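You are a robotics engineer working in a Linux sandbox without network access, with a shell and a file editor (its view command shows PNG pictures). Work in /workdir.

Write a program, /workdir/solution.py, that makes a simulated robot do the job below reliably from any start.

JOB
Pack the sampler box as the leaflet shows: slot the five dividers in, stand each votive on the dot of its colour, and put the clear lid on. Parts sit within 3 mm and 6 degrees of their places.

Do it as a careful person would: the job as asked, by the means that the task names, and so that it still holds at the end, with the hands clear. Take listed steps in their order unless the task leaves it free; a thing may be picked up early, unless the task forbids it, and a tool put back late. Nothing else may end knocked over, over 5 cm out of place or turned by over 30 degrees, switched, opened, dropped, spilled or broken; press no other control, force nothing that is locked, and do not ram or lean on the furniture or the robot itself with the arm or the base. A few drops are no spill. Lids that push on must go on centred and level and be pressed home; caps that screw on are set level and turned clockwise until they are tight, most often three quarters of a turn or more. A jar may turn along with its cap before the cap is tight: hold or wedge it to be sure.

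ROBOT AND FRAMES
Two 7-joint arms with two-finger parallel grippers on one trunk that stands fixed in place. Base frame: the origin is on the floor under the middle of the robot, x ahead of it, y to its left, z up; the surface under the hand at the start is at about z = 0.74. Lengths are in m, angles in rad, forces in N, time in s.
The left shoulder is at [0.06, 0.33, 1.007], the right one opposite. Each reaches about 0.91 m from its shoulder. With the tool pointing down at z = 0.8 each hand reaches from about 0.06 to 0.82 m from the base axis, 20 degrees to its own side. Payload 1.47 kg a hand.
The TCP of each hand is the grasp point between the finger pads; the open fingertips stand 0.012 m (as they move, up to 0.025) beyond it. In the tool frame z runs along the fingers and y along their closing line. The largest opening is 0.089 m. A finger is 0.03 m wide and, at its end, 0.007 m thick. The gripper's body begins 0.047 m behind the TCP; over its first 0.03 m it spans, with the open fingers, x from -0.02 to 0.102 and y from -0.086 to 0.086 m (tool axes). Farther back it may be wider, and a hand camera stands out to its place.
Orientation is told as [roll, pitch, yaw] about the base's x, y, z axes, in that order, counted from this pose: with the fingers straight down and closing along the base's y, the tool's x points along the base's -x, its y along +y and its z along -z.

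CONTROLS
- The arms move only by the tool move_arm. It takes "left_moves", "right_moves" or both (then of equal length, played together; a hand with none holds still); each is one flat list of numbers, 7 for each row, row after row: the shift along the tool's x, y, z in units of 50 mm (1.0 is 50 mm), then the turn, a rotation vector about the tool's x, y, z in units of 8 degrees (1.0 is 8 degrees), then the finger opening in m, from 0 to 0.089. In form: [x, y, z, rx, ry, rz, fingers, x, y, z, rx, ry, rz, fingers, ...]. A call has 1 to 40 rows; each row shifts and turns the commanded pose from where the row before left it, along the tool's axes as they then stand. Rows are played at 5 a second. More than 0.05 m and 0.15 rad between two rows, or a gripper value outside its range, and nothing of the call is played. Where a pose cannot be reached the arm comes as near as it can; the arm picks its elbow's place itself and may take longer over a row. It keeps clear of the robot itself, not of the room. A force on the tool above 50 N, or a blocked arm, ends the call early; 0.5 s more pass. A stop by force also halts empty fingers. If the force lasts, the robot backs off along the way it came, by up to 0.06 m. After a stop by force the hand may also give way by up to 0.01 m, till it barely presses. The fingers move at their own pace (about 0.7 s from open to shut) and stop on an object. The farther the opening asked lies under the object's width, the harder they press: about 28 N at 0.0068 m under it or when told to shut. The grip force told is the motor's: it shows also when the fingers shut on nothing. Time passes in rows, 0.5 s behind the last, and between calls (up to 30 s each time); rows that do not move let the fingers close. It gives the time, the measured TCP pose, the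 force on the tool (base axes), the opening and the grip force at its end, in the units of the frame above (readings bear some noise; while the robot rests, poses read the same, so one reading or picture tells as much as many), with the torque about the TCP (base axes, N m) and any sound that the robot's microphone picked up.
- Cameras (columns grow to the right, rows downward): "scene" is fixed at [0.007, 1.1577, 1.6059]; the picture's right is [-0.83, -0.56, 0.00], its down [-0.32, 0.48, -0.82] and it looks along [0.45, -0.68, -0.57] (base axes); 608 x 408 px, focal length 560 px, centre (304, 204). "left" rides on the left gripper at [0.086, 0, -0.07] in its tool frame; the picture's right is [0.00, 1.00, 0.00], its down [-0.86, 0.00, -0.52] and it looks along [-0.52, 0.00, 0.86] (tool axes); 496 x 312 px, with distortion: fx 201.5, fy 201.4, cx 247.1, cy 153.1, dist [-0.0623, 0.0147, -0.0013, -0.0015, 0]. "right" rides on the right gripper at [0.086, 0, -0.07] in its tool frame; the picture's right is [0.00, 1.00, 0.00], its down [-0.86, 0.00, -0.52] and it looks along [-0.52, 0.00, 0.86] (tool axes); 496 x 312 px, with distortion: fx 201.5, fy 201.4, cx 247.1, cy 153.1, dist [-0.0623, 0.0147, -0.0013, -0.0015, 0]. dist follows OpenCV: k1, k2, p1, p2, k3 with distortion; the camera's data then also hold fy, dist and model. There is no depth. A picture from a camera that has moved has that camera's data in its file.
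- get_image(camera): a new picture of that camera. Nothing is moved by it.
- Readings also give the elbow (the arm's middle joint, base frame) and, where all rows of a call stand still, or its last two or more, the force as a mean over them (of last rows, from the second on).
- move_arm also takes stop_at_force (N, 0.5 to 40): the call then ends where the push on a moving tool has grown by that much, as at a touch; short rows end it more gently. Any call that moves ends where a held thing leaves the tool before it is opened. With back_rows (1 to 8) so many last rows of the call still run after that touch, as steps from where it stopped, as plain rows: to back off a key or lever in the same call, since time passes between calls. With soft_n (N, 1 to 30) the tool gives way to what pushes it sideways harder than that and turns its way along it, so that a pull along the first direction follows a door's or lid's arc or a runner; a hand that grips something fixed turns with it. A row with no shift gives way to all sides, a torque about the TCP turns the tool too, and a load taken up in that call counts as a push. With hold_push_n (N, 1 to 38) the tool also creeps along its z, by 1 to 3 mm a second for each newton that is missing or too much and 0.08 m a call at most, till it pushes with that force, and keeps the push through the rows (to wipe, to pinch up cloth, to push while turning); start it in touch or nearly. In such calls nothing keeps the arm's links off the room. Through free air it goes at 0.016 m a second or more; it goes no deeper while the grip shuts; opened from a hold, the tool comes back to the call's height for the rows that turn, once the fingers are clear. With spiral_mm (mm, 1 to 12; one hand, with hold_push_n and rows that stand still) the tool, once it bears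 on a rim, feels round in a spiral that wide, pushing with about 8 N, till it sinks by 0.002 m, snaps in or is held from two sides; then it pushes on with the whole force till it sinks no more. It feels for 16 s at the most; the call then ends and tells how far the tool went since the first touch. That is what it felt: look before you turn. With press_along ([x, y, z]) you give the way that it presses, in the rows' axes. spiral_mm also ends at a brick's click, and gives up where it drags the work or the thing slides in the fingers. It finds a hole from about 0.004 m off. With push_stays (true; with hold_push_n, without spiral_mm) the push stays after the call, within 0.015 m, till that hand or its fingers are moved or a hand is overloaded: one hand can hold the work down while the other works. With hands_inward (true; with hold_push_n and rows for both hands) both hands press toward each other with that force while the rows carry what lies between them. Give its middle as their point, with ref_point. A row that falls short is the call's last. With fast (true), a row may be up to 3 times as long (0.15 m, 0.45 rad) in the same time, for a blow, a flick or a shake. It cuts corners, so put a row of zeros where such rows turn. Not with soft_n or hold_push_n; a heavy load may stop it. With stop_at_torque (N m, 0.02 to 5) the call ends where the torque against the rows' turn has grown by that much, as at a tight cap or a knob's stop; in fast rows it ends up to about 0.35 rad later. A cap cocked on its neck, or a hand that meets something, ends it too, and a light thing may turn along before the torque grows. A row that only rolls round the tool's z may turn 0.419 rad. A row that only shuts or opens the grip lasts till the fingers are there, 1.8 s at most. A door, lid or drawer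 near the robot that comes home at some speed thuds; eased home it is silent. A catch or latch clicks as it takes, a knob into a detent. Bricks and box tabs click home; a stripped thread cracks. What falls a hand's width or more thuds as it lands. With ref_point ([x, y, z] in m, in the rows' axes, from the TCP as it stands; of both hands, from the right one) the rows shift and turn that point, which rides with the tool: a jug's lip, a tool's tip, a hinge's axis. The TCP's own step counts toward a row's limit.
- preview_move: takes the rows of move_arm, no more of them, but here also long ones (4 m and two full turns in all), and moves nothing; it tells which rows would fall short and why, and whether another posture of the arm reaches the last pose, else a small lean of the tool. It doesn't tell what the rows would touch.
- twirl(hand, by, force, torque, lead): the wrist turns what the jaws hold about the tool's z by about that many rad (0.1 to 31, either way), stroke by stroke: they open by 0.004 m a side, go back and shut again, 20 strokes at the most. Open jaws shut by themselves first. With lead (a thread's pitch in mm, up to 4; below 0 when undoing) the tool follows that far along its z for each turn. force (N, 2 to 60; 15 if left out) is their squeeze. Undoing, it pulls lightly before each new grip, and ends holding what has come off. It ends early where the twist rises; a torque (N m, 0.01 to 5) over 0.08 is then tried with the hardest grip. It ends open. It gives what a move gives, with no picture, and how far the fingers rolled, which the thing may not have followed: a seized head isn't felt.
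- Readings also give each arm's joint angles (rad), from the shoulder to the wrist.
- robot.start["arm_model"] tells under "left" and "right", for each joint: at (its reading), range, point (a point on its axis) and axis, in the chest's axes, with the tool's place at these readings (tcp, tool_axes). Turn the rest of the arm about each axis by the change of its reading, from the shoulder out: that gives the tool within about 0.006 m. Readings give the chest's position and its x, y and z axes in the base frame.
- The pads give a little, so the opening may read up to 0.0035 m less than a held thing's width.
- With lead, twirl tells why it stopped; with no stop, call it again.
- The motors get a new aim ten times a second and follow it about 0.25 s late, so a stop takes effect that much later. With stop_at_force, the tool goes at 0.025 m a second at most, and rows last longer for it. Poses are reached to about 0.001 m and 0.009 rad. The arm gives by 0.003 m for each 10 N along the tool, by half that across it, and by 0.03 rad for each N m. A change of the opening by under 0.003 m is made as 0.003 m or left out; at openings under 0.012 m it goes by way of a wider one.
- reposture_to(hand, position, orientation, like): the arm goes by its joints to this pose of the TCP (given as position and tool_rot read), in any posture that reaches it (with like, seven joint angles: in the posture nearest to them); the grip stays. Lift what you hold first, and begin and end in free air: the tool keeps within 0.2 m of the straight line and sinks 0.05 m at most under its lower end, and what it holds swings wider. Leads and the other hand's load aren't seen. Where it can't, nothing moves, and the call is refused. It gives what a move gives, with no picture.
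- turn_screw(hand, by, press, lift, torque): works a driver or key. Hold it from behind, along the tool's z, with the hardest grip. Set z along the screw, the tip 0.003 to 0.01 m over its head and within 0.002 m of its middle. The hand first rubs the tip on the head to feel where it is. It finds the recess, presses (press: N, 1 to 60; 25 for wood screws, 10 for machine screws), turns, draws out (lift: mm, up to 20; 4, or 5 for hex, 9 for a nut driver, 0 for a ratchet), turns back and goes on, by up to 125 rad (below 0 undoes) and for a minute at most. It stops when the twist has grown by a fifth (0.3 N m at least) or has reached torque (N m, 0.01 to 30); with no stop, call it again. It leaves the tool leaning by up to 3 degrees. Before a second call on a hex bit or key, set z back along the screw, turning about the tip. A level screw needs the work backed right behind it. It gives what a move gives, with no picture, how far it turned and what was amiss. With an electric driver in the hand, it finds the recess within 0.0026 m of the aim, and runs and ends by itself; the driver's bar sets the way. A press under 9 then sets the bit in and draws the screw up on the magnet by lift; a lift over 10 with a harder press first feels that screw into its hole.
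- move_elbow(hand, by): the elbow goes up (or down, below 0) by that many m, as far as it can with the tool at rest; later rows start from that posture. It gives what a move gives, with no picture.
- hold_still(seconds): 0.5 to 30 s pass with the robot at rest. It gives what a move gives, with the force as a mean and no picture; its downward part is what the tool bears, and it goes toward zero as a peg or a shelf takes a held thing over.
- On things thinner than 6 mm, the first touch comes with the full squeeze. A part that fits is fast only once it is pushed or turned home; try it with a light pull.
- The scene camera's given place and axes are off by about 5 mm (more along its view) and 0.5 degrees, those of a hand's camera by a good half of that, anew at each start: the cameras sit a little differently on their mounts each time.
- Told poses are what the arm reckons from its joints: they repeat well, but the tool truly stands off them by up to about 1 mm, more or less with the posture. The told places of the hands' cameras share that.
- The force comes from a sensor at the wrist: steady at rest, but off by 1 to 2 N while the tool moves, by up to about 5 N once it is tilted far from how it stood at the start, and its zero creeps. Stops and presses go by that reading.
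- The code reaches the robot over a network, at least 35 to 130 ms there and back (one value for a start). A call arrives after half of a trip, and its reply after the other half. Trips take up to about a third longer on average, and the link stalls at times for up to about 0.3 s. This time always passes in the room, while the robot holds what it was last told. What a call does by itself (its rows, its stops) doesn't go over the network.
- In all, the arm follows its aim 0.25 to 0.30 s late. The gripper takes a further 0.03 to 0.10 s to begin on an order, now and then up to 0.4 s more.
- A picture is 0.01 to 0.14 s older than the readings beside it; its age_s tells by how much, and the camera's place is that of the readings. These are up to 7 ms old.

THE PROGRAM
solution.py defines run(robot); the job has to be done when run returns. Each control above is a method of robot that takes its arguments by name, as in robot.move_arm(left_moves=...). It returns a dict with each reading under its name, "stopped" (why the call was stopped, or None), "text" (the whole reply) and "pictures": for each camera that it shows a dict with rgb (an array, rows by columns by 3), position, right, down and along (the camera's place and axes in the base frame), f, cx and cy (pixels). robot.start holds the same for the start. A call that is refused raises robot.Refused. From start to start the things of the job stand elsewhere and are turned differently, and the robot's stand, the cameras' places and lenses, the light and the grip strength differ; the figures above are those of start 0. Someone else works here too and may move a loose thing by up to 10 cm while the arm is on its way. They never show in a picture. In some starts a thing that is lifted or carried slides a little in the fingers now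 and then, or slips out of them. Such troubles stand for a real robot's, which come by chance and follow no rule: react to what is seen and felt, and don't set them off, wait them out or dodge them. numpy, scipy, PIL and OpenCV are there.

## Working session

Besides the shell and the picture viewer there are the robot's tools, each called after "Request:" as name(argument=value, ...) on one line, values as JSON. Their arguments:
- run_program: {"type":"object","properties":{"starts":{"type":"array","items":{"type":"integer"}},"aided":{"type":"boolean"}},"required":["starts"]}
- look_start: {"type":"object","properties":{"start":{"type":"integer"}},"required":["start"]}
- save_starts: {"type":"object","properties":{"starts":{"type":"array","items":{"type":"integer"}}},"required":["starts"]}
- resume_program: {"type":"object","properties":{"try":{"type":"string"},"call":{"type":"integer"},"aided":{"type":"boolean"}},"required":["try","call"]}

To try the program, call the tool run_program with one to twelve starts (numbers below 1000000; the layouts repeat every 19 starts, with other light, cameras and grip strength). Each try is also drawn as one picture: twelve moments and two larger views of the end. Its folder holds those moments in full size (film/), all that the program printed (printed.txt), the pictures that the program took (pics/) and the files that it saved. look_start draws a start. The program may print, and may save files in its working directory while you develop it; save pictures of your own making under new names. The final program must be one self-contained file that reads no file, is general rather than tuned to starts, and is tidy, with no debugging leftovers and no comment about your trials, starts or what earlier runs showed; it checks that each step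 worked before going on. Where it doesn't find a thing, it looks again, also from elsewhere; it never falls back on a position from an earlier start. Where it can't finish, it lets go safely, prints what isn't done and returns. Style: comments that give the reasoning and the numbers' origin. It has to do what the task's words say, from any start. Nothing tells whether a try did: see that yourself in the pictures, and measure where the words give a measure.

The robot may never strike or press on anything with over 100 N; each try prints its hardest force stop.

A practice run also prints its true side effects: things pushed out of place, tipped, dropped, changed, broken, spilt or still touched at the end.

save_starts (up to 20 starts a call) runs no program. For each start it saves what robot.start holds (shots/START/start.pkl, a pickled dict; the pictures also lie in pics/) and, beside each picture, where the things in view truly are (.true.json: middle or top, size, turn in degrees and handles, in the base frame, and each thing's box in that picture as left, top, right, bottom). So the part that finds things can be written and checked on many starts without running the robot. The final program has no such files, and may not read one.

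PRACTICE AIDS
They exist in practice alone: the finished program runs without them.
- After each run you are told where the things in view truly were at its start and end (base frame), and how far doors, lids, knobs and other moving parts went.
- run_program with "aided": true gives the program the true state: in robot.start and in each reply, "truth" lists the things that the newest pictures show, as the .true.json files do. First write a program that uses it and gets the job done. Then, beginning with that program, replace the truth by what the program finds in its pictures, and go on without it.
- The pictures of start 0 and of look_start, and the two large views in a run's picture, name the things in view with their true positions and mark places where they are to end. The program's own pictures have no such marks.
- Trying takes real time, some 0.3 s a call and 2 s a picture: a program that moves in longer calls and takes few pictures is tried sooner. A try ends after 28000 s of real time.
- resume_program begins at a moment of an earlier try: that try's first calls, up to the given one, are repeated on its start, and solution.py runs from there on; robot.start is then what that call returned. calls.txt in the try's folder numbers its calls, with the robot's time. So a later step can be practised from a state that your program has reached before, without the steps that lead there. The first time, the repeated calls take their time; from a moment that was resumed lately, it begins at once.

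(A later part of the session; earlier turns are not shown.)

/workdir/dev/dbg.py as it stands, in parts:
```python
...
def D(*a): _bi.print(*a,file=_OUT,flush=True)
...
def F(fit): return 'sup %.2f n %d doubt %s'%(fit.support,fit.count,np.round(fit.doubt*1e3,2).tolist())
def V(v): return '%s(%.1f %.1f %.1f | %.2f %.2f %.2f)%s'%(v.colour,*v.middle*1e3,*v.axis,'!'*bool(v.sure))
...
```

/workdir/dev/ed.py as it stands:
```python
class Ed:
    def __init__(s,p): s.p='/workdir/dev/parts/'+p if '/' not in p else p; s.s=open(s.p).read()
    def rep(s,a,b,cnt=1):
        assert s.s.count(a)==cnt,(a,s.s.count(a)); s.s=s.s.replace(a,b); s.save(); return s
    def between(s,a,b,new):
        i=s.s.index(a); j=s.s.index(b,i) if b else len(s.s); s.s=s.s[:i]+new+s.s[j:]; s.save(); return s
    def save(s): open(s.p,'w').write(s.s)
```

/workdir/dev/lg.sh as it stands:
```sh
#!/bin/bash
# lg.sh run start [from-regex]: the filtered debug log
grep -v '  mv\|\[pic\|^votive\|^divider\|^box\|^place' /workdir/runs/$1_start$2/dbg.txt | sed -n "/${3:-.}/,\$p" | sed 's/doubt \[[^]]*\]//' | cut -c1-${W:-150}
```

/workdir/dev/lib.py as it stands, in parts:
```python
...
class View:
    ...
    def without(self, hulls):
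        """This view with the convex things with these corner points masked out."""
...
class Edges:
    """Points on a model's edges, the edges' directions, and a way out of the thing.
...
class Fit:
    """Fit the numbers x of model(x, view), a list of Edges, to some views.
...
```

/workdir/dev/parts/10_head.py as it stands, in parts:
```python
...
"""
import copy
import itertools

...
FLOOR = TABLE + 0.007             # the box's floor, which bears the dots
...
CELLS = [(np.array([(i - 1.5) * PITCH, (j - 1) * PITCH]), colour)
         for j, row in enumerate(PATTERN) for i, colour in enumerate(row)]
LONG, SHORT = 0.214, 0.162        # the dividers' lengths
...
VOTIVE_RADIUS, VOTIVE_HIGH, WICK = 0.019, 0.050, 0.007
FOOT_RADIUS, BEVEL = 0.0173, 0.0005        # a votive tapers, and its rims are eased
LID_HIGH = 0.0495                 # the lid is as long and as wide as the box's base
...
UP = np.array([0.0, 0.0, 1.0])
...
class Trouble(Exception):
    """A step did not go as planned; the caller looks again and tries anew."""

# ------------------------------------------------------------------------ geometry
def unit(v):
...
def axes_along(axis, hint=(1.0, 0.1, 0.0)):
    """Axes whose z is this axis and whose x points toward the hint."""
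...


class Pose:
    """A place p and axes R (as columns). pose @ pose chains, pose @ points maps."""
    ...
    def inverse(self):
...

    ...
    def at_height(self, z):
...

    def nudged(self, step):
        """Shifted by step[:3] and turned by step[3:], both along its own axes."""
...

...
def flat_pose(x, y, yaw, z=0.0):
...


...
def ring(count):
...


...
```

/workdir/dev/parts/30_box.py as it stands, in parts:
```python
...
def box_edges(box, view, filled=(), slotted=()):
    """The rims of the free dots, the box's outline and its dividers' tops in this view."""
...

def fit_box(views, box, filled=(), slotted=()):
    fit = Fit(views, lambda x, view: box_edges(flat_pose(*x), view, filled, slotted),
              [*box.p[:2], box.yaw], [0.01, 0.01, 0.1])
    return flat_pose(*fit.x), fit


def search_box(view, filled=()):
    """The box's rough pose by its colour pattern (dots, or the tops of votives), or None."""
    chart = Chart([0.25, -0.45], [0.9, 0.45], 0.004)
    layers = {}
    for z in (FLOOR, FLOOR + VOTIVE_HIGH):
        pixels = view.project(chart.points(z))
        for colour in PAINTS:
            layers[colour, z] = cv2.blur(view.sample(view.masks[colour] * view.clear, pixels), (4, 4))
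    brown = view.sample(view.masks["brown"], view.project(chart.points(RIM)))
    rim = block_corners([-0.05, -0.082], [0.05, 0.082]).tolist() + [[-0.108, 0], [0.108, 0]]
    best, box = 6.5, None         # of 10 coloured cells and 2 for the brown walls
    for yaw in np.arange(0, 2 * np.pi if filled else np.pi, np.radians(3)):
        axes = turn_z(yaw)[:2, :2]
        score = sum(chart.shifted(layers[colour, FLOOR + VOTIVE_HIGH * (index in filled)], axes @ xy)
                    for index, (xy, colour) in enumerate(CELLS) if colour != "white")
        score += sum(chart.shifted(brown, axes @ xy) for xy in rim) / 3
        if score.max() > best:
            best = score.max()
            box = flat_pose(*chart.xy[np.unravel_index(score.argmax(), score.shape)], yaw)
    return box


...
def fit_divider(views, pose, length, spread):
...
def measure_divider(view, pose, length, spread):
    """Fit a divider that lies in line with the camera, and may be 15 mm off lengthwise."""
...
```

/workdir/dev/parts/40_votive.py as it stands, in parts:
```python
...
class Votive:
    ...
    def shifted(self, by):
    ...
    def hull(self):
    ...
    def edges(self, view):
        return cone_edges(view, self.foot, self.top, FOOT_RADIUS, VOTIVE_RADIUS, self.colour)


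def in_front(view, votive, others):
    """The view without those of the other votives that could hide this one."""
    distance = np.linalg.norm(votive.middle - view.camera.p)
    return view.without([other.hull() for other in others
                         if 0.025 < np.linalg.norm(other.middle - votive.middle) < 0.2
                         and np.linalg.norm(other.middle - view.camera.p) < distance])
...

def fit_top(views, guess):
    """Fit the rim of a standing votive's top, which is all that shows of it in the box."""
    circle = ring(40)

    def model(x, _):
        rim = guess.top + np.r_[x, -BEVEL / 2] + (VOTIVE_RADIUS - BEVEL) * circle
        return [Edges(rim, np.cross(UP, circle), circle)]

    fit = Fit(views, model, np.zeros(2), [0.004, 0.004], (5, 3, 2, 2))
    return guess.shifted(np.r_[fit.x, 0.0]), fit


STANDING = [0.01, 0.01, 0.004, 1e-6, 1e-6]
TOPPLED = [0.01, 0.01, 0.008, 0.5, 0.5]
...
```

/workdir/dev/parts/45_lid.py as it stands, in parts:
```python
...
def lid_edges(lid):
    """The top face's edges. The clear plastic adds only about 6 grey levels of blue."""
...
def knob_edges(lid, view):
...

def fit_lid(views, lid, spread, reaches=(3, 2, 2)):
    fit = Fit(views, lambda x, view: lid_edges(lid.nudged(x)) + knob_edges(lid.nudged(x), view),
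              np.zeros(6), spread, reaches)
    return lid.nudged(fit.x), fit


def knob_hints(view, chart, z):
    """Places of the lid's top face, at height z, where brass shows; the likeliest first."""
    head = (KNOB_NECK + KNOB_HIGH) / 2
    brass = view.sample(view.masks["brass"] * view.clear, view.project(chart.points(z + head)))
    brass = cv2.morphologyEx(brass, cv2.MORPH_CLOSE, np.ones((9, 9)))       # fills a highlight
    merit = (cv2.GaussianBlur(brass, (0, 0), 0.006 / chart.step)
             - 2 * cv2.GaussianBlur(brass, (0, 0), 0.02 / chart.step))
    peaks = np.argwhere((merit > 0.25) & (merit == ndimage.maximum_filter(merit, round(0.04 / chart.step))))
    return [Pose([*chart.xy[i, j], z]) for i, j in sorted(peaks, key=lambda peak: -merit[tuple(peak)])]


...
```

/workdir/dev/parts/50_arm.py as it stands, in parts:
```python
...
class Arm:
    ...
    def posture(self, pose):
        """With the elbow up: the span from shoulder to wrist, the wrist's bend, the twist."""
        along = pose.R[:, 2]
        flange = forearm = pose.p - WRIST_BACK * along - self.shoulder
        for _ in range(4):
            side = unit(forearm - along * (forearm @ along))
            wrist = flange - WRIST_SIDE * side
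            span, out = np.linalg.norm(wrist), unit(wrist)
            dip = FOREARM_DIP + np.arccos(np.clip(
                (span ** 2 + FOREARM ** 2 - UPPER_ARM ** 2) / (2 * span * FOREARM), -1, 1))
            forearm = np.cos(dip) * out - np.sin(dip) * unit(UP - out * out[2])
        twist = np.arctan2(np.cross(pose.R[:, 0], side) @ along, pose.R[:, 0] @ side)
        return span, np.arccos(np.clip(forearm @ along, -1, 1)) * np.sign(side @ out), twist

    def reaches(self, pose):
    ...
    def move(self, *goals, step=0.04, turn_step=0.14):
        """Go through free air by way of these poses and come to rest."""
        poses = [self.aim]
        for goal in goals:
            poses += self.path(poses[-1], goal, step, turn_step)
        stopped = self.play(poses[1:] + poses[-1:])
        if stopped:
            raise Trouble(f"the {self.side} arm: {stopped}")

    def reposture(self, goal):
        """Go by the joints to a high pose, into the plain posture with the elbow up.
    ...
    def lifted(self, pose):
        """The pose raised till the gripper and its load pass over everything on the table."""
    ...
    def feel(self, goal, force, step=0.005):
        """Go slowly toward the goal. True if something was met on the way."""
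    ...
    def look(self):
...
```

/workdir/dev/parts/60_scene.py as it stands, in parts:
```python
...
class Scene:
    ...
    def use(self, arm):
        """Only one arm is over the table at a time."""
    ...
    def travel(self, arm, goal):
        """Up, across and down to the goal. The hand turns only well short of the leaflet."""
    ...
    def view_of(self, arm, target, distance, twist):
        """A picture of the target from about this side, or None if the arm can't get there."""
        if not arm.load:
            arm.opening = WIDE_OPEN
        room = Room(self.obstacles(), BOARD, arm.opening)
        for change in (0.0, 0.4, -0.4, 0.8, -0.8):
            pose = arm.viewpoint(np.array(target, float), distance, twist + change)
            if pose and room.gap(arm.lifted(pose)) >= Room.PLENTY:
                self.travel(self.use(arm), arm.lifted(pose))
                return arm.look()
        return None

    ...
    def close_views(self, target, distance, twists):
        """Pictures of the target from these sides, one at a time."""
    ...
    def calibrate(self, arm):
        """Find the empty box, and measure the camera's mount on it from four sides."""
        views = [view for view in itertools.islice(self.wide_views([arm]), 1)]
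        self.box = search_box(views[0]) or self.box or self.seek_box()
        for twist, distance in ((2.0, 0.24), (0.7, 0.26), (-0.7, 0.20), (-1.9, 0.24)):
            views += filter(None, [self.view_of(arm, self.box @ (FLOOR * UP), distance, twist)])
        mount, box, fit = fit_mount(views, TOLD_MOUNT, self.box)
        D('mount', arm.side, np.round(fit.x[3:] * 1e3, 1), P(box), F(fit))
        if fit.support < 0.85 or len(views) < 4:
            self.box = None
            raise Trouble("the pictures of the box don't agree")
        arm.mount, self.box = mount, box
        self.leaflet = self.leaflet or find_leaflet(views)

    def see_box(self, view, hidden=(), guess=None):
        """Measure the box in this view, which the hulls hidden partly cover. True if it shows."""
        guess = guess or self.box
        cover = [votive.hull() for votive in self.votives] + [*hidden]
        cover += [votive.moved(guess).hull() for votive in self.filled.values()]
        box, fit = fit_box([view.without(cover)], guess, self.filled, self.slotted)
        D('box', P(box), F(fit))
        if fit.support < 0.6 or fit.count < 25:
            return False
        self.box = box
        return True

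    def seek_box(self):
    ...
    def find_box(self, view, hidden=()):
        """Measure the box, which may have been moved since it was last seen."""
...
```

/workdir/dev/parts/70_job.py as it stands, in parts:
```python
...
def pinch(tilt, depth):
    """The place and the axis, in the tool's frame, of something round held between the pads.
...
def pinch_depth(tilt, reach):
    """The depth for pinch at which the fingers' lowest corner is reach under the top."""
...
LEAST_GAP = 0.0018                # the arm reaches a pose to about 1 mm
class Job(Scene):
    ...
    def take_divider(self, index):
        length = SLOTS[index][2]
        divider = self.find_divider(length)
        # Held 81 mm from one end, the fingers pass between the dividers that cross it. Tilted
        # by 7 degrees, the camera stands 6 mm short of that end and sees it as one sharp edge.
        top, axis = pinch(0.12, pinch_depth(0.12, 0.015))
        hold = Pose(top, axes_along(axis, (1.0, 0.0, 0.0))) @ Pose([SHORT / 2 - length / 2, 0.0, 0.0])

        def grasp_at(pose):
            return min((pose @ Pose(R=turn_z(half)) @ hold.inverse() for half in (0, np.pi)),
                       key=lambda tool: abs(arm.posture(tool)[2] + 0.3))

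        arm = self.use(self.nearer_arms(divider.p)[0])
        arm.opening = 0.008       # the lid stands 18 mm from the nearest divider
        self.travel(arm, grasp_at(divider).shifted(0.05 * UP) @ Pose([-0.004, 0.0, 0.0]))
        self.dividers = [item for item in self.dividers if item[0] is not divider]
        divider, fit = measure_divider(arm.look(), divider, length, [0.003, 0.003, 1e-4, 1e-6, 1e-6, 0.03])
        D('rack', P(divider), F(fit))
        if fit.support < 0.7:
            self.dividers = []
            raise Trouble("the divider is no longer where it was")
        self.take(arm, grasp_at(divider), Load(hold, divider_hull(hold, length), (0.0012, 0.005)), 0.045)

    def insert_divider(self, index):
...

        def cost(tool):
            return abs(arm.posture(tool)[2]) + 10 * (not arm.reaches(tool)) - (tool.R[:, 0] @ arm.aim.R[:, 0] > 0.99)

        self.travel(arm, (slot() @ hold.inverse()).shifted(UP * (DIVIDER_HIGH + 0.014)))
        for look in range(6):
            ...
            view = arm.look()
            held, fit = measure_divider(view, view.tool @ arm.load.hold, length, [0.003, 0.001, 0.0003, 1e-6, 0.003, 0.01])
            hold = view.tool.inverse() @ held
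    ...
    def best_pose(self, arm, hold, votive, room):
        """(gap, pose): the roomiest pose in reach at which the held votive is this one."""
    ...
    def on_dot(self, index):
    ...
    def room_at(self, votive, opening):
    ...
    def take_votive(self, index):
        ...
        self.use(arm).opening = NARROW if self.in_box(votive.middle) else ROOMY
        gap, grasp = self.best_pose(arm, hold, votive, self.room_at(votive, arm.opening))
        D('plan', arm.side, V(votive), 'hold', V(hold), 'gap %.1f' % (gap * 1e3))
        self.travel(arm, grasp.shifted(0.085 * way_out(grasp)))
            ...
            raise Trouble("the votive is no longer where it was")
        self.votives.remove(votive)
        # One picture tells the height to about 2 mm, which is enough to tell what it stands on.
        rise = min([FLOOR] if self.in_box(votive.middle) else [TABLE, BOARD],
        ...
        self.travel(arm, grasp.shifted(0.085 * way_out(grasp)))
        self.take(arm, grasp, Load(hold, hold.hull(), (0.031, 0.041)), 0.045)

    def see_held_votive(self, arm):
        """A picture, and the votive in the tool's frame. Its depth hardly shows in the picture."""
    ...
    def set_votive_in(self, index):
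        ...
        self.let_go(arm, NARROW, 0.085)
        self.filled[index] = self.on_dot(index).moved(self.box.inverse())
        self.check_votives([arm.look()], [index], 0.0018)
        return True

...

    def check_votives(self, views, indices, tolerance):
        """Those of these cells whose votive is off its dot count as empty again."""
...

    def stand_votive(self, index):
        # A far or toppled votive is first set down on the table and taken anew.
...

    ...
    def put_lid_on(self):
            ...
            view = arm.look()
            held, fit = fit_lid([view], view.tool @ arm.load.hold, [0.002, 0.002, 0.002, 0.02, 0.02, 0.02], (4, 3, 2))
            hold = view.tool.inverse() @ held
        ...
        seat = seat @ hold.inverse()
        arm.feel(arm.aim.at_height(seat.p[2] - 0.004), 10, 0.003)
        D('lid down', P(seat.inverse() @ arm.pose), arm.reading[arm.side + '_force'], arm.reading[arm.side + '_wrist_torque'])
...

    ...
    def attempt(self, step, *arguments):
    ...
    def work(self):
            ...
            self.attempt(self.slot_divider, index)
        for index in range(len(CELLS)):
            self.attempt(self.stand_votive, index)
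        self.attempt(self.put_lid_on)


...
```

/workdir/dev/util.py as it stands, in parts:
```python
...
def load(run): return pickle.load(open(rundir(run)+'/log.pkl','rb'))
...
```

```bash
cd /workdir/dev; ./r.sh <<'E'
from ed import Ed
e=Ed('10_head.py')
e.rep("FOOT_RADIUS, BEVEL = 0.0173, 0.0005 ","FOOT_RADIUS, BEVEL = 0.018, 0.0007  ")
e.rep('''# ------------------------------------------------------------------------ geometry''','''class FellShort(Trouble):
    """The arm came only near to the pose that was asked."""


# ------------------------------------------------------------------------ geometry''')
e=Ed('40_votive.py')
e.between('def fit_top','STANDING = [','''def fit_top(views, guess):
    """Fit the rim of a standing votive's top, which is all that shows of it in the box."""
    fit = Fit(views, lambda x, _: [guess.shifted(np.r_[x, 0.0]).top_edges(40)],
              np.zeros(2), [0.004, 0.004], (5, 3, 2, 2))
    return guess.shifted(np.r_[fit.x, 0.0]), fit


''')
e.rep('''VOTIVE_RADIUS, self.colour)
''','''VOTIVE_RADIUS, self.colour)

    def top_edges(self, count, inside=None):
        """The rim of its top when it stands, halfway round the bevel."""
        circle = ring(count)
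        return Edges(self.top - BEVEL / 2 * UP + (VOTIVE_RADIUS - 0.7 * BEVEL) * circle,
                     np.cross(UP, circle), circle, inside)
''')
e=Ed('30_box.py')
e.between('def fit_box','def search_box','''def fit_box(view, box, filled, slotted):
    """Fit the box. Its votives (filled: by cell, in its frame) hide some of it, but their tops help."""
    around = view.without([votive.moved(box).hull() for votive in filled.values()])

    def model(x, part):
        if part is around:
            return box_edges(flat_pose(*x), view, filled, slotted)
        return [votive.moved(flat_pose(*x)).top_edges(16, votive.colour) for votive in filled.values()]

    fit = Fit([around, view] if filled else [around], model, [*box.p[:2], box.yaw], [0.01, 0.01, 0.1])
    return flat_pose(*fit.x), fit


''')
e=Ed('45_lid.py')
e.between('def fit_lid','def knob_hints','''def fit_lid(views, lid, spread, reaches=(3, 2, 2), pivot=None):
    """Fit the lid; spread is for shifts along and turns about the pivot's axes (or its own)."""
    pivot = pivot or lid

    def moved(x):
        return pivot.nudged(x) @ pivot.inverse() @ lid

    fit = Fit(views, lambda x, view: lid_edges(moved(x)) + knob_edges(moved(x), view),
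              np.zeros(6), spread, reaches)
    return moved(fit.x), fit


''')
e=Ed('50_arm.py')
e.rep('''        if stopped:
            raise Trouble(f"the {self.side} arm: {stopped}")

    def reposture''','''        if stopped:
            raise (Trouble if self.reading["stopped"] else FellShort)(f"the {self.side} arm: {stopped}")

    def reposture''')
e=Ed('60_scene.py')
e.rep('''                self.travel(self.use(arm), arm.lifted(pose))
''','''                with contextlib.suppress(FellShort):      # a picture from nearby does as well
                    self.travel(self.use(arm), arm.lifted(pose))
''')
e.between('        cover = [votive.hull() for votive in self.votives]',"        D('box'",'''        cover = [votive.hull() for votive in self.votives] + [*hidden]
        box, fit = fit_box(view.without(cover), guess, self.filled, self.slotted)
''')
e.rep('''                self.seek_box()
        if np''','''                self.seek_box()
                raise Trouble("the box had to be sought")
        if np''')
Ed('10_head.py').rep("import copy\n","import contextlib\nimport copy\n")
e=Ed('70_job.py')
e.between('        # Held 81 mm from one end','        def grasp_at','''        # It is held in the middle. Tilted by 9 degrees, the camera stands 10 mm short of a short
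        # divider's end and sees it as one sharp edge; of a long one it sees a notch from above.
        top, axis = pinch(0.16, pinch_depth(0.16, 0.015))
        hold = Pose(top, axes_along(axis, (1.0, 0.0, 0.0)))

''')
e.rep("self.travel(arm, grasp_at(divider).shifted(0.05 * UP) @ Pose([-0.004, 0.0, 0.0]))",
      "self.travel(arm, grasp_at(divider).shifted(0.05 * UP) @ Pose([(length - SHORT) / 2, 0.0, 0.0]))")
e.rep("held, fit = measure_divider(view, view.tool @ arm.load.hold, length, [0.003, 0.001, 0.0003, 1e-6, 0.003, 0.01])",
      "held, fit = fit_divider([view], view.tool @ arm.load.hold, length, [0.001, 0.001, 0.0003, 1e-6, 0.003, 0.01])")
e.rep('''        self.votives.remove(votive)
        # One picture''','''        votive.sure = False       # if the grasp fails, it has to be looked at anew
        seen = votive
        # One picture''')
e.rep('''        gap, grasp = self.best_pose(arm, hold, votive, self.room_at(votive, arm.opening))
        if gap < LEAST_GAP / 2:''','''        gap, grasp = self.best_pose(arm, hold, votive, self.room_at(seen, arm.opening))
        if gap < LEAST_GAP / 2:''')
e.rep('''(0.031, 0.041)), 0.045)
''','''(0.031, 0.041)), 0.045)
        self.votives.remove(seen)
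''')
e.rep('''        self.filled[index] = self.on_dot(index).moved(self.box.inverse())
        self.check_votives([arm.look()], [index], 0.0018)
''','''        self.votives.append(self.on_dot(index))
        view = arm.look()
        self.find_box(view)
        self.check_votive([view], index, self.votives.pop(), 0.0018)
''')
e.between('    def check_votives','    def stand_votive','''    def check_votive(self, views, index, guess, tolerance):
        """Count the cell as filled if its votive stands on the dot, else the votive as loose."""
        self.filled.pop(index, None)
        votive, fit = fit_top([in_front(view, guess, self.votives) for view in views], guess)
        off = np.linalg.norm(votive.middle - self.on_dot(index).middle)
        D('check', index, V(votive.moved(self.box.inverse())), F(fit), 'off %.1f' % (off * 1e3))
        votive.sure = fit.support > 0.55
        if votive.sure and off < tolerance:
            self.filled[index] = votive.moved(self.box.inverse())
        else:
            self.votives.append(votive)

    def review_box(self):
        """Measure all packed votives again, from two sides."""
        views = []
        for view in self.close_views(self.box @ (FLOOR * UP), 0.25, (-1.2, 1.2)):
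            self.find_box(view)
            views.append(view)
        for index, votive in list(self.filled.items()):
            self.check_votive(views, index, votive.moved(self.box), 0.0023)

''')
e.rep("held, fit = fit_lid([view], view.tool @ arm.load.hold, [0.002, 0.002, 0.002, 0.02, 0.02, 0.02], (4, 3, 2))",
      '''# Between the pads the knob can only slide and turn in their plane, or spin.
            held, fit = fit_lid([view], view.tool @ arm.load.hold, [0.001, 0.0001, 0.0005, 0.001, 0.005, 0.01],
                                pivot=view.tool @ Pose(pinch(0.0, 0.0)[0]))''')
e.rep("arm.feel(arm.aim.at_height(seat.p[2] - 0.004), 10, 0.003)","arm.feel(arm.aim.at_height(seat.p[2] - 0.006), 12, 0.003)")
e.rep('''        for index in range(len(CELLS)):
            self.attempt(self.stand_votive, index)
''','''        for _ in range(4):
            for index in range(len(CELLS)):
                if index not in self.filled:
                    self.attempt(self.stand_votive, index)
            self.attempt(self.review_box)
            if len(self.filled) == len(CELLS):
                break
        else:
            raise Trouble("the votives don't stay on their dots")
''')
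E
./build.sh dev/dbg.py
```

```text
(no output)
```

Request:
run_program(starts=[0,1,2,4,5,6], aided=true)

```text
start 0: the program ran to its end; ended at 997 s after 478 calls; force stops 0; side effects: sampler lid is still touched; picture: runs/017_start0/film.png
truly, at the start (base frame, m): sampler box middle [0.575, 0.094, 0.757], turned -83.0 degrees; long divider middle [0.619, -0.173, 0.762], turned -90.0 degrees; long divider middle [0.588, -0.173, 0.762], turned -90.0 degrees; short divider middle [0.557, -0.173, 0.762], turned -90.0 degrees; short divider middle [0.526, -0.173, 0.762], turned -90.0 degrees; short divider middle [0.495, -0.173, 0.762], turned -90.0 degrees; votive middle [0.577, 0.42, 0.773], turned -90.0 degrees; votive middle [0.644, 0.286, 0.773], turned -90.0 degrees; votive middle [0.51, 0.353, 0.773], turned -90.0 degrees; votive middle [0.644, 0.42, 0.773], turned -90.0 degrees; votive middle [0.742, 0.265, 0.773], turned -10.0 degrees; votive middle [0.577, 0.353, 0.773], turned -90.0 degrees; votive middle [0.806, 0.451, 0.765], turned 96.0 degrees; votive middle [0.51, 0.286, 0.773], turned -90.0 degrees; votive middle [0.644, 0.353, 0.773], turned -90.0 degrees; votive middle [0.51, 0.42, 0.773], turned -90.0 degrees
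truly, at the end (base frame, m): sampler box middle [0.574, 0.095, 0.757], turned -83.0 degrees; long divider middle [0.548, 0.092, 0.761], turned 96.0 degrees; long divider middle [0.599, 0.098, 0.761], turned 96.0 degrees; short divider middle [0.568, 0.147, 0.761], turned 6.0 degrees; short divider middle [0.573, 0.095, 0.761], turned 7.0 degrees; short divider middle [0.58, 0.043, 0.761], turned -173.0 degrees; votive middle [0.53, 0.011, 0.772], turned -118.0 degrees; votive middle [0.621, 0.126, 0.772], turned -125.0 degrees; votive middle [0.627, 0.075, 0.772], turned -141.0 degrees; votive middle [0.513, 0.166, 0.772], turned -135.0 degrees; votive middle [0.564, 0.172, 0.772], turned -133.0 degrees; votive middle [0.577, 0.069, 0.772], turned -42.0 degrees; votive middle [0.57, 0.121, 0.772], turned 87.0 degrees; votive middle [0.582, 0.017, 0.772], turned -114.0 degrees; votive middle [0.633, 0.023, 0.772], turned -120.0 degrees; votive middle [0.519, 0.115, 0.772], turned -51.0 degrees
stand_votive[8]: the fingers did not find the part
put_lid_on: the box had to be sought
put_lid_on: the box had to be sought
put_lid_on: the box had to be sought
put_lid_on: the box had to be sought
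put_lid_on: the box had to be sought
put_lid_on: the box had to be sought
not finished: too many tries

start 1: the program ran to its end; ended at 246 s after 129 calls; force stops 0; side effects: divider long0 is still touched; picture: runs/017_start1/film.png
truly, at the start (base frame, m): sampler box middle [0.512, -0.029, 0.757], turned -89.0 degrees; long divider middle [0.62, -0.321, 0.762], turned -92.0 degrees; long divider middle [0.589, -0.32, 0.762], turned -92.0 degrees; short divider middle [0.558, -0.319, 0.762], turned -92.0 degrees; short divider middle [0.527, -0.318, 0.762], turned -92.0 degrees; short divider middle [0.496, -0.317, 0.762], turned -92.0 degrees; votive middle [0.576, 0.27, 0.773], turned -90.0 degrees; votive middle [0.643, 0.136, 0.773], turned -90.0 degrees; votive middle [0.509, 0.203, 0.773], turned -90.0 degrees; votive middle [0.643, 0.27, 0.773], turned -90.0 degrees; votive middle [0.728, 0.161, 0.773], turned 20.0 degrees; votive middle [0.576, 0.203, 0.773], turned -90.0 degrees; votive middle [0.704, 0.367, 0.765], turned -161.0 degrees; votive middle [0.509, 0.136, 0.773], turned -90.0 degrees; votive middle [0.643, 0.203, 0.773], turned -90.0 degrees; votive middle [0.509, 0.27, 0.773], turned -90.0 degrees
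truly, at the end (base frame, m): sampler box middle [0.513, -0.029, 0.757], turned -89.0 degrees; long divider middle [0.287, -0.37, 0.994], turned 38.0 degrees; long divider middle [0.539, -0.028, 0.761], turned 91.0 degrees; short divider middle [0.559, -0.319, 0.762], turned -92.0 degrees; short divider middle [0.528, -0.318, 0.762], turned -92.0 degrees; short divider middle [0.497, -0.317, 0.762], turned -92.0 degrees; votive middle [0.576, 0.27, 0.773], turned -90.0 degrees; votive middle [0.643, 0.136, 0.773], turned -90.0 degrees; votive middle [0.509, 0.203, 0.773], turned -90.0 degrees; votive middle [0.643, 0.27, 0.773], turned -90.0 degrees; votive middle [0.728, 0.161, 0.773], turned 20.0 degrees; votive middle [0.576, 0.203, 0.773], turned -90.0 degrees; votive middle [0.704, 0.367, 0.765], turned -161.0 degrees; votive middle [0.643, 0.203, 0.773], turned -90.0 degrees; votive middle [0.509, 0.27, 0.773], turned -90.0 degrees; votive middle [0.576, 0.136, 0.773], turned -90.0 degrees
slot_divider[1]: the right arm: stopped in row 8 (right hand): the held thing left the tool; the commanded pose is now the measured one
slot_divider[1]: the divider did not go home
slot_divider[1]: the divider did not go home
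slot_divider[1]: the divider did not go home
slot_divider[1]: the divider did not go home
slot_divider[1]: the divider did not go home
not finished: too many tries

start 2: the program ran to its end; ended at 359 s after 162 calls; force stops 0; side effects: none; picture: runs/017_start2/film.png
truly, at the start (base frame, m): sampler box middle [0.586, -0.048, 0.757], turned 175.0 degrees; long divider middle [0.669, -0.323, 0.762], turned -90.0 degrees; long divider middle [0.638, -0.323, 0.762], turned -90.0 degrees; short divider middle [0.607, -0.323, 0.762], turned -90.0 degrees; short divider middle [0.576, -0.323, 0.762], turned -90.0 degrees; short divider middle [0.545, -0.323, 0.762], turned -90.0 degrees; votive middle [0.627, 0.27, 0.773], turned -90.0 degrees; votive middle [0.819, 0.199, 0.769], turned -85.0 degrees; votive middle [0.56, 0.203, 0.773], turned -90.0 degrees; votive middle [0.694, 0.27, 0.773], turned -90.0 degrees; votive middle [0.776, 0.125, 0.773], turned 42.0 degrees; votive middle [0.627, 0.203, 0.773], turned -90.0 degrees; votive middle [0.779, 0.263, 0.773], turned 100.0 degrees; votive middle [0.56, 0.136, 0.773], turned -90.0 degrees; votive middle [0.694, 0.203, 0.773], turned -90.0 degrees; votive middle [0.56, 0.27, 0.773], turned -90.0 degrees
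truly, at the end (base frame, m): sampler box middle [0.584, -0.048, 0.757], turned 175.0 degrees; long divider middle [0.582, -0.074, 0.761], turned -5.0 degrees; long divider middle [0.586, -0.022, 0.761], turned -5.0 degrees; short divider middle [0.532, -0.044, 0.761], turned 85.0 degrees; short divider middle [0.584, -0.048, 0.761], turned 85.0 degrees; short divider middle [0.636, -0.052, 0.761], turned 85.0 degrees; votive middle [0.627, 0.27, 0.773], turned -90.0 degrees; votive middle [0.819, 0.199, 0.769], turned -85.0 degrees; votive middle [0.56, 0.203, 0.773], turned -90.0 degrees; votive middle [0.694, 0.27, 0.773], turned -90.0 degrees; votive middle [0.776, 0.125, 0.773], turned 42.0 degrees; votive middle [0.627, 0.203, 0.773], turned -90.0 degrees; votive middle [0.779, 0.263, 0.773], turned 100.0 degrees; votive middle [0.56, 0.136, 0.773], turned -90.0 degrees; votive middle [0.766, 0.175, 0.773], turned -87.0 degrees; votive middle [0.56, 0.27, 0.773], turned -90.0 degrees
stand_votive[0]: the fingers did not find the part
stand_votive[0]: the blue votive can't be taken where it is
stand_votive[0]: the blue votive can't be taken where it is
stand_votive[0]: the blue votive can't be taken where it is
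stand_votive[0]: the blue votive can't be taken where it is
stand_votive[0]: the blue votive can't be taken where it is
not finished: too many tries

start 4: the program ran to its end; ended at 760 s after 366 calls; force stops 0; side effects: none; picture: runs/017_start4/film.png
truly, at the start (base frame, m): sampler box middle [0.551, 0.057, 0.757], turned 3.0 degrees; long divider middle [0.669, -0.223, 0.762], turned -90.0 degrees; long divider middle [0.638, -0.223, 0.762], turned -90.0 degrees; short divider middle [0.607, -0.223, 0.762], turned -90.0 degrees; short divider middle [0.576, -0.223, 0.762], turned -90.0 degrees; short divider middle [0.545, -0.223, 0.762], turned -90.0 degrees; votive middle [0.627, 0.37, 0.773], turned -90.0 degrees; votive middle [0.694, 0.236, 0.773], turned -90.0 degrees; votive middle [0.56, 0.303, 0.773], turned -90.0 degrees; votive middle [0.694, 0.37, 0.773], turned -90.0 degrees; votive middle [0.782, 0.27, 0.773], turned 168.0 degrees; votive middle [0.627, 0.303, 0.773], turned -90.0 degrees; votive middle [0.78, 0.35, 0.773], turned 105.0 degrees; votive middle [0.56, 0.236, 0.773], turned -90.0 degrees; votive middle [0.694, 0.303, 0.773], turned -90.0 degrees; votive middle [0.56, 0.37, 0.773], turned -90.0 degrees
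truly, at the end (base frame, m): sampler box middle [0.551, 0.057, 0.757], turned 3.0 degrees; long divider middle [0.55, 0.083, 0.761], turned 3.0 degrees; long divider middle [0.552, 0.031, 0.761], turned 3.0 degrees; short divider middle [0.603, 0.059, 0.761], turned 93.0 degrees; short divider middle [0.551, 0.057, 0.761], turned 93.0 degrees; short divider middle [0.499, 0.055, 0.761], turned 92.0 degrees; votive middle [0.631, 0.01, 0.772], turned -110.0 degrees; votive middle [0.579, 0.007, 0.772], turned -111.0 degrees; votive middle [0.528, 0.005, 0.772], turned -114.0 degrees; votive middle [0.627, 0.113, 0.772], turned -135.0 degrees; votive middle [0.629, 0.061, 0.772], turned -7.0 degrees; votive middle [0.526, 0.057, 0.772], turned 147.0 degrees; votive middle [0.578, 0.058, 0.772], turned -27.0 degrees; votive middle [0.473, 0.054, 0.772], turned -126.0 degrees; votive middle [0.476, 0.003, 0.772], turned -117.0 degrees; votive middle [0.576, 0.111, 0.772], turned -135.0 degrees
stand_votive[8]: the left arm: stopped in row 5 (left hand): the held thing left the tool; the commanded pose is now the measured one

start 5: the program ran to its end; ended at 702 s after 348 calls; force stops 0; side effects: votive purple0 is still touched; picture: runs/017_start5/film.png
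truly, at the start (base frame, m): sampler box middle [0.546, 0.109, 0.757], turned 94.0 degrees; long divider middle [0.669, -0.173, 0.762], turned -90.0 degrees; long divider middle [0.638, -0.173, 0.762], turned -90.0 degrees; short divider middle [0.607, -0.173, 0.762], turned -90.0 degrees; short divider middle [0.576, -0.173, 0.762], turned -90.0 degrees; short divider middle [0.545, -0.173, 0.762], turned -90.0 degrees; votive middle [0.626, 0.42, 0.773], turned -90.0 degrees; votive middle [0.693, 0.286, 0.773], turned -90.0 degrees; votive middle [0.559, 0.353, 0.773], turned -90.0 degrees; votive middle [0.693, 0.42, 0.773], turned -90.0 degrees; votive middle [0.818, 0.275, 0.768], turned 21.0 degrees; votive middle [0.626, 0.353, 0.773], turned -90.0 degrees; votive middle [0.78, 0.526, 0.765], turned 152.0 degrees; votive middle [0.559, 0.286, 0.773], turned -90.0 degrees; votive middle [0.693, 0.353, 0.773], turned -90.0 degrees; votive middle [0.559, 0.42, 0.773], turned -90.0 degrees
truly, at the end (base frame, m): sampler box middle [0.546, 0.108, 0.757], turned 94.0 degrees; long divider middle [0.52, 0.106, 0.761], turned 94.0 degrees; long divider middle [0.572, 0.11, 0.761], turned 94.0 degrees; short divider middle [0.542, 0.16, 0.761], turned 4.0 degrees; short divider middle [0.545, 0.108, 0.761], turned 4.0 degrees; short divider middle [0.55, 0.056, 0.761], turned 4.0 degrees; votive middle [0.592, 0.189, 0.772], turned -144.0 degrees; votive middle [0.693, 0.286, 0.773], turned -90.0 degrees; votive middle [0.599, 0.085, 0.772], turned -141.0 degrees; votive middle [0.693, 0.42, 0.773], turned -90.0 degrees; votive middle [0.315, -0.161, 0.946], turned 23.0 degrees; votive middle [0.549, 0.081, 0.772], turned -139.0 degrees; votive middle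 [0.544, 0.133, 0.772], turned -178.0 degrees; votive middle [0.604, 0.034, 0.772], turned -120.0 degrees; votive middle [0.559, 0.42, 0.773], turned -90.0 degrees; votive middle [0.596, 0.137, 0.772], turned -132.0 degrees
stand_votive[5]: the fingers did not find the part
stand_votive[7]: the right arm: fell short
stand_votive[7]: the right arm: fell short
stand_votive[7]: the right arm: fell short
stand_votive[7]: the right arm: fell short
stand_votive[7]: the right arm: fell short
stand_votive[7]: the right arm: fell short
not finished: too many tries

    arm.move(ends[0], *drawn_back, ends[1], goal)
    ~~~~~~~~^^^^^^^^^^^^^^^^^^^^^^^^^^^^^^^^^^^^^
  File "solution.py", line 971, in move
    raise (Trouble if self.reading["stopped"] else FellShort)(f"the {self.side} arm: {stopped}")
<run_path>.Trouble: the right arm: stopped in row 15 (right hand): the arm was blocked (forearm on something outside); the commanded pose is now the measured one

start 6: the program ran to its end; ended at 750 s after 364 calls; force stops 0; side effects: sampler lid is still touched; picture: runs/017_start6/film.png
truly, at the start (base frame, m): sampler box middle [0.626, 0.035, 0.757], turned -94.0 degrees; long divider middle [0.67, -0.228, 0.762], turned -90.0 degrees; long divider middle [0.639, -0.228, 0.762], turned -90.0 degrees; short divider middle [0.608, -0.228, 0.762], turned -90.0 degrees; short divider middle [0.577, -0.228, 0.762], turned -90.0 degrees; short divider middle [0.546, -0.227, 0.762], turned -90.0 degrees; votive middle [0.626, 0.37, 0.773], turned -90.0 degrees; votive middle [0.693, 0.236, 0.773], turned -90.0 degrees; votive middle [0.559, 0.303, 0.773], turned -90.0 degrees; votive middle [0.693, 0.37, 0.773], turned -90.0 degrees; votive middle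 [0.779, 0.24, 0.773], turned -116.0 degrees; votive middle [0.626, 0.303, 0.773], turned -90.0 degrees; votive middle [0.817, 0.474, 0.765], turned 143.0 degrees; votive middle [0.559, 0.236, 0.773], turned -90.0 degrees; votive middle [0.693, 0.303, 0.773], turned -90.0 degrees; votive middle [0.559, 0.37, 0.773], turned -90.0 degrees
truly, at the end (base frame, m): sampler box middle [0.626, 0.036, 0.757], turned -93.0 degrees; long divider middle [0.6, 0.037, 0.761], turned 86.0 degrees; long divider middle [0.652, 0.034, 0.761], turned 86.0 degrees; short divider middle [0.629, 0.088, 0.761], turned -3.0 degrees; short divider middle [0.626, 0.036, 0.761], turned -4.0 degrees; short divider middle [0.623, -0.016, 0.761], turned -4.0 degrees; votive middle [0.57, -0.039, 0.772], turned -105.0 degrees; votive middle [0.68, 0.058, 0.772], turned -153.0 degrees; votive middle [0.677, 0.006, 0.772], turned -144.0 degrees; votive middle [0.58, 0.117, 0.772], turned -144.0 degrees; votive middle [0.631, 0.113, 0.772], turned -155.0 degrees; votive middle [0.625, 0.009, 0.772], turned -138.0 degrees; votive middle [0.628, 0.062, 0.772], turned 82.0 degrees; votive middle [0.621, -0.043, 0.772], turned -111.0 degrees; votive middle [0.674, -0.046, 0.772], turned -99.0 degrees; votive middle [0.577, 0.065, 0.772], turned -51.0 degrees
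put_lid_on: the right arm: fell short
not finished: the right arm: fell short
```

```bash
cd /workdir/dev; F() { sed 's/doubt \[[^]]*\]//'; }; echo ==0; grep -v '^votive' ../runs/017_start0/dbg.txt | sed -n '/^lid before/,$p' | F | grep -v '  mv\|\[pic' | head -7 | cut -c1-130; echo ==1; ./lg.sh 017 1 'held thing' | head -9; echo ==2; ./lg.sh 017 2 ^plan | head -12; echo ==6;  grep -v '^votive' ../runs/017_start6/dbg.txt | sed -n '/^lid before/,$p' | F | cut -c1-230 | head -14; echo ==5; grep -v '^votive\|^box' ../runs/017_start5/dbg.txt | F | grep -B14 -m1 'PRINT.*fell short' | cut -c1-230; grep -B3 'mv.*blocked' ../runs/017_start5/dbg.txt | cut -c1-230
```

```text
==0
lid before (729.0 -172.6 798.3 | -0.00 0.00 90.01) sup 0.63 n 249  hold (0.0 0.0 30.1 | 180.00 0.00 -84.29)
box (573.4 95.7 0.0 | 0.00 0.00 96.34) sup 0.55 n 166 
box (572.1 101.5 0.0 | 0.00 0.00 96.32) sup 0.32 n 84 
box (579.0 102.5 0.0 | 0.00 0.00 95.42) sup 0.25 n 64 
box (572.8 94.1 0.0 | 0.00 0.00 96.49) sup 0.92 n 224 
PRINT put_lid_on: the box had to be sought
box (573.2 95.8 0.0 | 0.00 0.00 96.41) sup 0.53 n 159 
==1
PRINT slot_divider[1]: the right arm: stopped in row 8 (right hand): the held thing left the tool; the commanded pose is now the measured one
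LOST (621.2 -318.6 848.6 | -179.71 -9.11 -91.88)
rack (620.9 -333.7 776.1 | -0.00 -0.00 88.28) sup 0.71 n 91 
held (0.7 -0.3 12.1 | 179.97 -9.17 0.19) sup 0.72 n 29  rel (-0.3 -0.6 41.6 | -0.19 -0.36 -0.31)
held (0.7 -0.3 12.1 | 179.96 -9.17 0.24) sup 0.70 n 28  rel (-0.0 -0.7 34.9 | 0.18 -0.08 0.12)
inserted (-0.2 -0.2 23.9 | -0.11 0.17 0.08) [0.0, 0.0, -0.3] [0.01, 0.0, 0.01]
PRINT slot_divider[1]: the divider did not go home
held (0.7 -0.2 12.1 | 179.97 -9.17 0.18) sup 0.68 n 27  rel (0.0 -0.2 41.7 | 0.03 -0.34 -0.29)
held (0.7 -0.2 12.1 | 179.97 -9.18 0.20) sup 0.70 n 28  rel (0.2 -0.5 34.8 | 0.03 -0.35 -0.29)
==2
plan left blue(693.5 202.6 772.1 | 0.00 0.00 1.00)! hold blue(0.0 0.0 32.6 | 0.00 0.00 -1.00) gap 8.3
near blue(693.5 202.6 772.1 | 0.00 0.00 1.00) rise 0.9
PRINT stand_votive[0]: the fingers did not find the part
inspected blue(693.5 202.6 772.1 | 0.00 0.00 1.00) sup 0.00 n 0 
PRINT stand_votive[0]: the blue votive can't be taken where it is
PRINT stand_votive[0]: the blue votive can't be taken where it is
PRINT stand_votive[0]: the blue votive can't be taken where it is
PRINT stand_votive[0]: the blue votive can't be taken where it is
PRINT stand_votive[0]: the blue votive can't be taken where it is
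PRINT not finished: too many tries
cpu 32.059339869
==6
lid before (778.6 -228.6 797.9 | -0.00 -0.00 90.01) sup 0.75 n 290  hold (-2.3 0.0 31.9 | -172.04 -0.80 -84.29)
  mv r n=4 t=725.7 p=[776.7, -229.0, 859.5] miss=[0.2, 0.2, 0.4] [0.2, -0.0, -0.1] F=[0.3, 0.0, 0.3] w=0.0401/0 el=[0.32, -0.29, 1.14] q=[0.2, 0.9, -0.0, 1.0, 0.0, 1.1, 0.0]  
  mv r n=7 t=727.7 p=[776.6, -228.6, 830.3] miss=[0.2, -0.2, -0.4] [0.1, 0.1, 0.3] F=[0.2, 0.0, 0.3] w=0.0401/0 el=[0.33, -0.29, 1.13] q=[0.2, 1.0, -0.0, 1.0, 0.0, 1.0, 0.0]  
  mv r n=2 t=729.1 p=[776.6, -228.6, 830.3] miss=[0.1, -0.2, -0.3] [0.1, 0.1, 0.3] F=[0.1, 0.3, 0.3] w=0.0236/26 el=[0.33, -0.29, 1.13] q=[0.2, 1.0, -0.0, 1.0, 0.0, 1.0, 0.0]  
  mv r n=6 t=731.0 p=[776.3, -229.0, 874.5] miss=[-0.2, 0.1, 0.3] [-0.1, 0.1, -0.2] F=[0.3, -0.3, -1.9] w=0.0236/26 el=[0.32, -0.29, 1.14] q=[0.2, 0.9, -0.0, 1.0, 0.0, 1.1, 0.0]  
  mv r n=17 t=735.0 p=[624.9, 37.7, 896.6] miss=[0.4, -0.6, 0.3] [0.0, -0.1, -0.1] F=[-0.1, -0.2, -1.9] w=0.0236/26 el=[0.25, -0.2, 1.2] q=[0.6, 0.7, 0.0, 1.3, -0.1, 1.0, 0.6]  
  [pic 105 right put_lid_on/attempt/work t=735 cpu=63]
box (625.9 35.4 0.0 | 0.00 0.00 86.53) sup 0.62 n 184 
held lid (-3.0 -0.0 32.3 | -171.95 -0.78 -84.56) sup 0.76 n 223  rel (2.6 0.0 54.8 | 0.07 -0.04 0.56)
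  mv r n=5 t=737.1 p=[624.1, 35.8, 861.1] miss=[-0.3, -0.5, 0.5] [0.1, -0.2, 0.0] F=[0.0, 0.0, -1.7] w=0.0236/26 el=[0.25, -0.2, 1.19] q=[0.6, 0.7, 0.0, 1.4, -0.1, 0.9, 0.6]  
  [pic 106 right put_lid_on/attempt/work t=737 cpu=64]
box (626.3 35.5 0.0 | 0.00 0.00 86.57) sup 0.59 n 163 
box (626.3 35.5 0.0 | 0.00 0.00 86.56) sup 0.61 n 155 
held lid (-3.1 0.3 32.0 | -172.46 -0.94 -84.58) sup 0.71 n 207  rel (0.5 0.7 19.3 | -0.48 0.09 0.01)
==5
plan right purple(371.3 118.2 758.7 | 1.00 -0.00 0.03)! hold purple(-12.2 0.0 20.0 | 0.94 0.00 -0.34) gap 6.5
  mv r n=19 t=663.5 p=[388.2, 115.6, 859.1] miss=[-1.1, -0.0, 0.0] [0.2, -0.1, 0.0] F=[0.2, 0.6, 0.2] w=0.0500/0 el=[0.25, -0.23, 1.22] q=[0.3, 0.6, 0.6, 1.6, -0.1, 1.2, 1.0]  
  [pic 96 right take_votive/stand_votive/attempt t=664 cpu=67]
near purple(370.0 118.8 757.8 | 1.00 -0.00 0.03) rise -9.0
  mv r n=2 t=664.8 p=[387.4, 119.6, 858.1] miss=[-0.5, 0.4, 0.1] [0.2, 0.2, -0.1] F=[-0.1, 0.6, 0.0] w=0.0500/0 el=[0.25, -0.22, 1.21] q=[0.4, 0.7, 0.6, 1.6, -0.1, 1.2, 1.0]  
  mv r n=4 t=666.2 p=[387.5, 119.5, 817.9] miss=[-0.3, 0.0, 0.3] [-0.0, -0.2, -0.0] F=[0.2, 0.4, 0.0] w=0.0500/0 el=[0.26, -0.22, 1.2] q=[0.4, 0.7, 0.6, 1.6, -0.1, 1.1, 1.0]  
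  mv r n=10 t=668.9 p=[387.7, 118.8, 773.0] miss=[-0.1, 0.1, 0.1] [-0.0, -0.2, -0.0] F=[-0.1, 0.3, -0.1] w=0.0500/0 el=[0.27, -0.21, 1.18] q=[0.4, 0.8, 0.6, 1.6, -0.2, 1.1, 1.0]  
  mv r n=2 t=670.1 p=[387.7, 118.7, 773.0] miss=[-0.1, 0.2, 0.1] [-0.0, -0.2, -0.0] F=[-0.1, 0.4, 0.1] w=0.0367/20 el=[0.27, -0.21, 1.18] q=[0.4, 0.8, 0.6, 1.6, -0.2, 1.1, 1.0]  
  mv r n=8 t=672.4 p=[387.4, 119.6, 833.4] miss=[-0.6, 0.1, -0.2] [-0.0, -0.2, -0.1] F=[-0.3, 0.3, -0.7] w=0.0367/20 el=[0.25, -0.22, 1.21] q=[0.4, 0.7, 0.6, 1.6, -0.1, 1.2, 1.0]  
place gap 0.0
  [pic 97 right see_held_votive/set_votive_aside/stand_votive t=672 cpu=67]
held purple(-12.5 0.1 19.8 | 0.94 0.00 -0.34) sup 0.93 n 25 
aside purple(370.0 270.0 765.0 | 0.00 0.00 1.00)
  mv r n=22 t=676.6 p=[363.4, 239.4, 875.9] miss=[6.5, 31.3, 16.0] [-0.4, -19.7, -4.4] F=[-1.2, 1.4, -1.4] w=0.0367/20 el=[0.14, -0.1, 1.18] q=[1.2, 0.8, 0.2, 1.3, -1.1, 1.4, 2.0] fell short 
PRINT stand_votive[7]: the right arm: fell short
  mv r n=2 t=696.6 p=[363.3, 239.3, 875.6] miss=[-0.1, 0.0, -0.1] [0.0, 0.0, 0.0] F=[-1.0, 1.2, -1.2] w=0.0367/20 el=[0.14, -0.1, 1.18] q=[1.2, 0.8, 0.2, 1.3, -1.1, 1.4, 2.0]  
  mv r n=2 t=697.7 p=[363.3, 239.3, 875.6] miss=[-0.0, 0.0, -0.1] [0.0, 0.0, 0.0] F=[-0.9, 1.2, -1.2] w=0.0367/20 el=[0.14, -0.1, 1.18] q=[1.2, 0.8, 0.2, 1.3, -1.1, 1.4, 2.0]  
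PRINT not finished: too many tries
  mv r n=22 t=702.0 p=[321.1, -154.4, 967.4] miss=[145.0, -147.3, 52.6] [-13.0, 11.1, 17.1] F=[-0.3, 0.4, -0.8] w=0.0367/20 el=[-0.05, -0.42, 1.27] q=[0.7, -0.7, 0.0, 2.7, -0.3, 1.0, 0.5] stopped in row 15 (right hand): the arm wa
```

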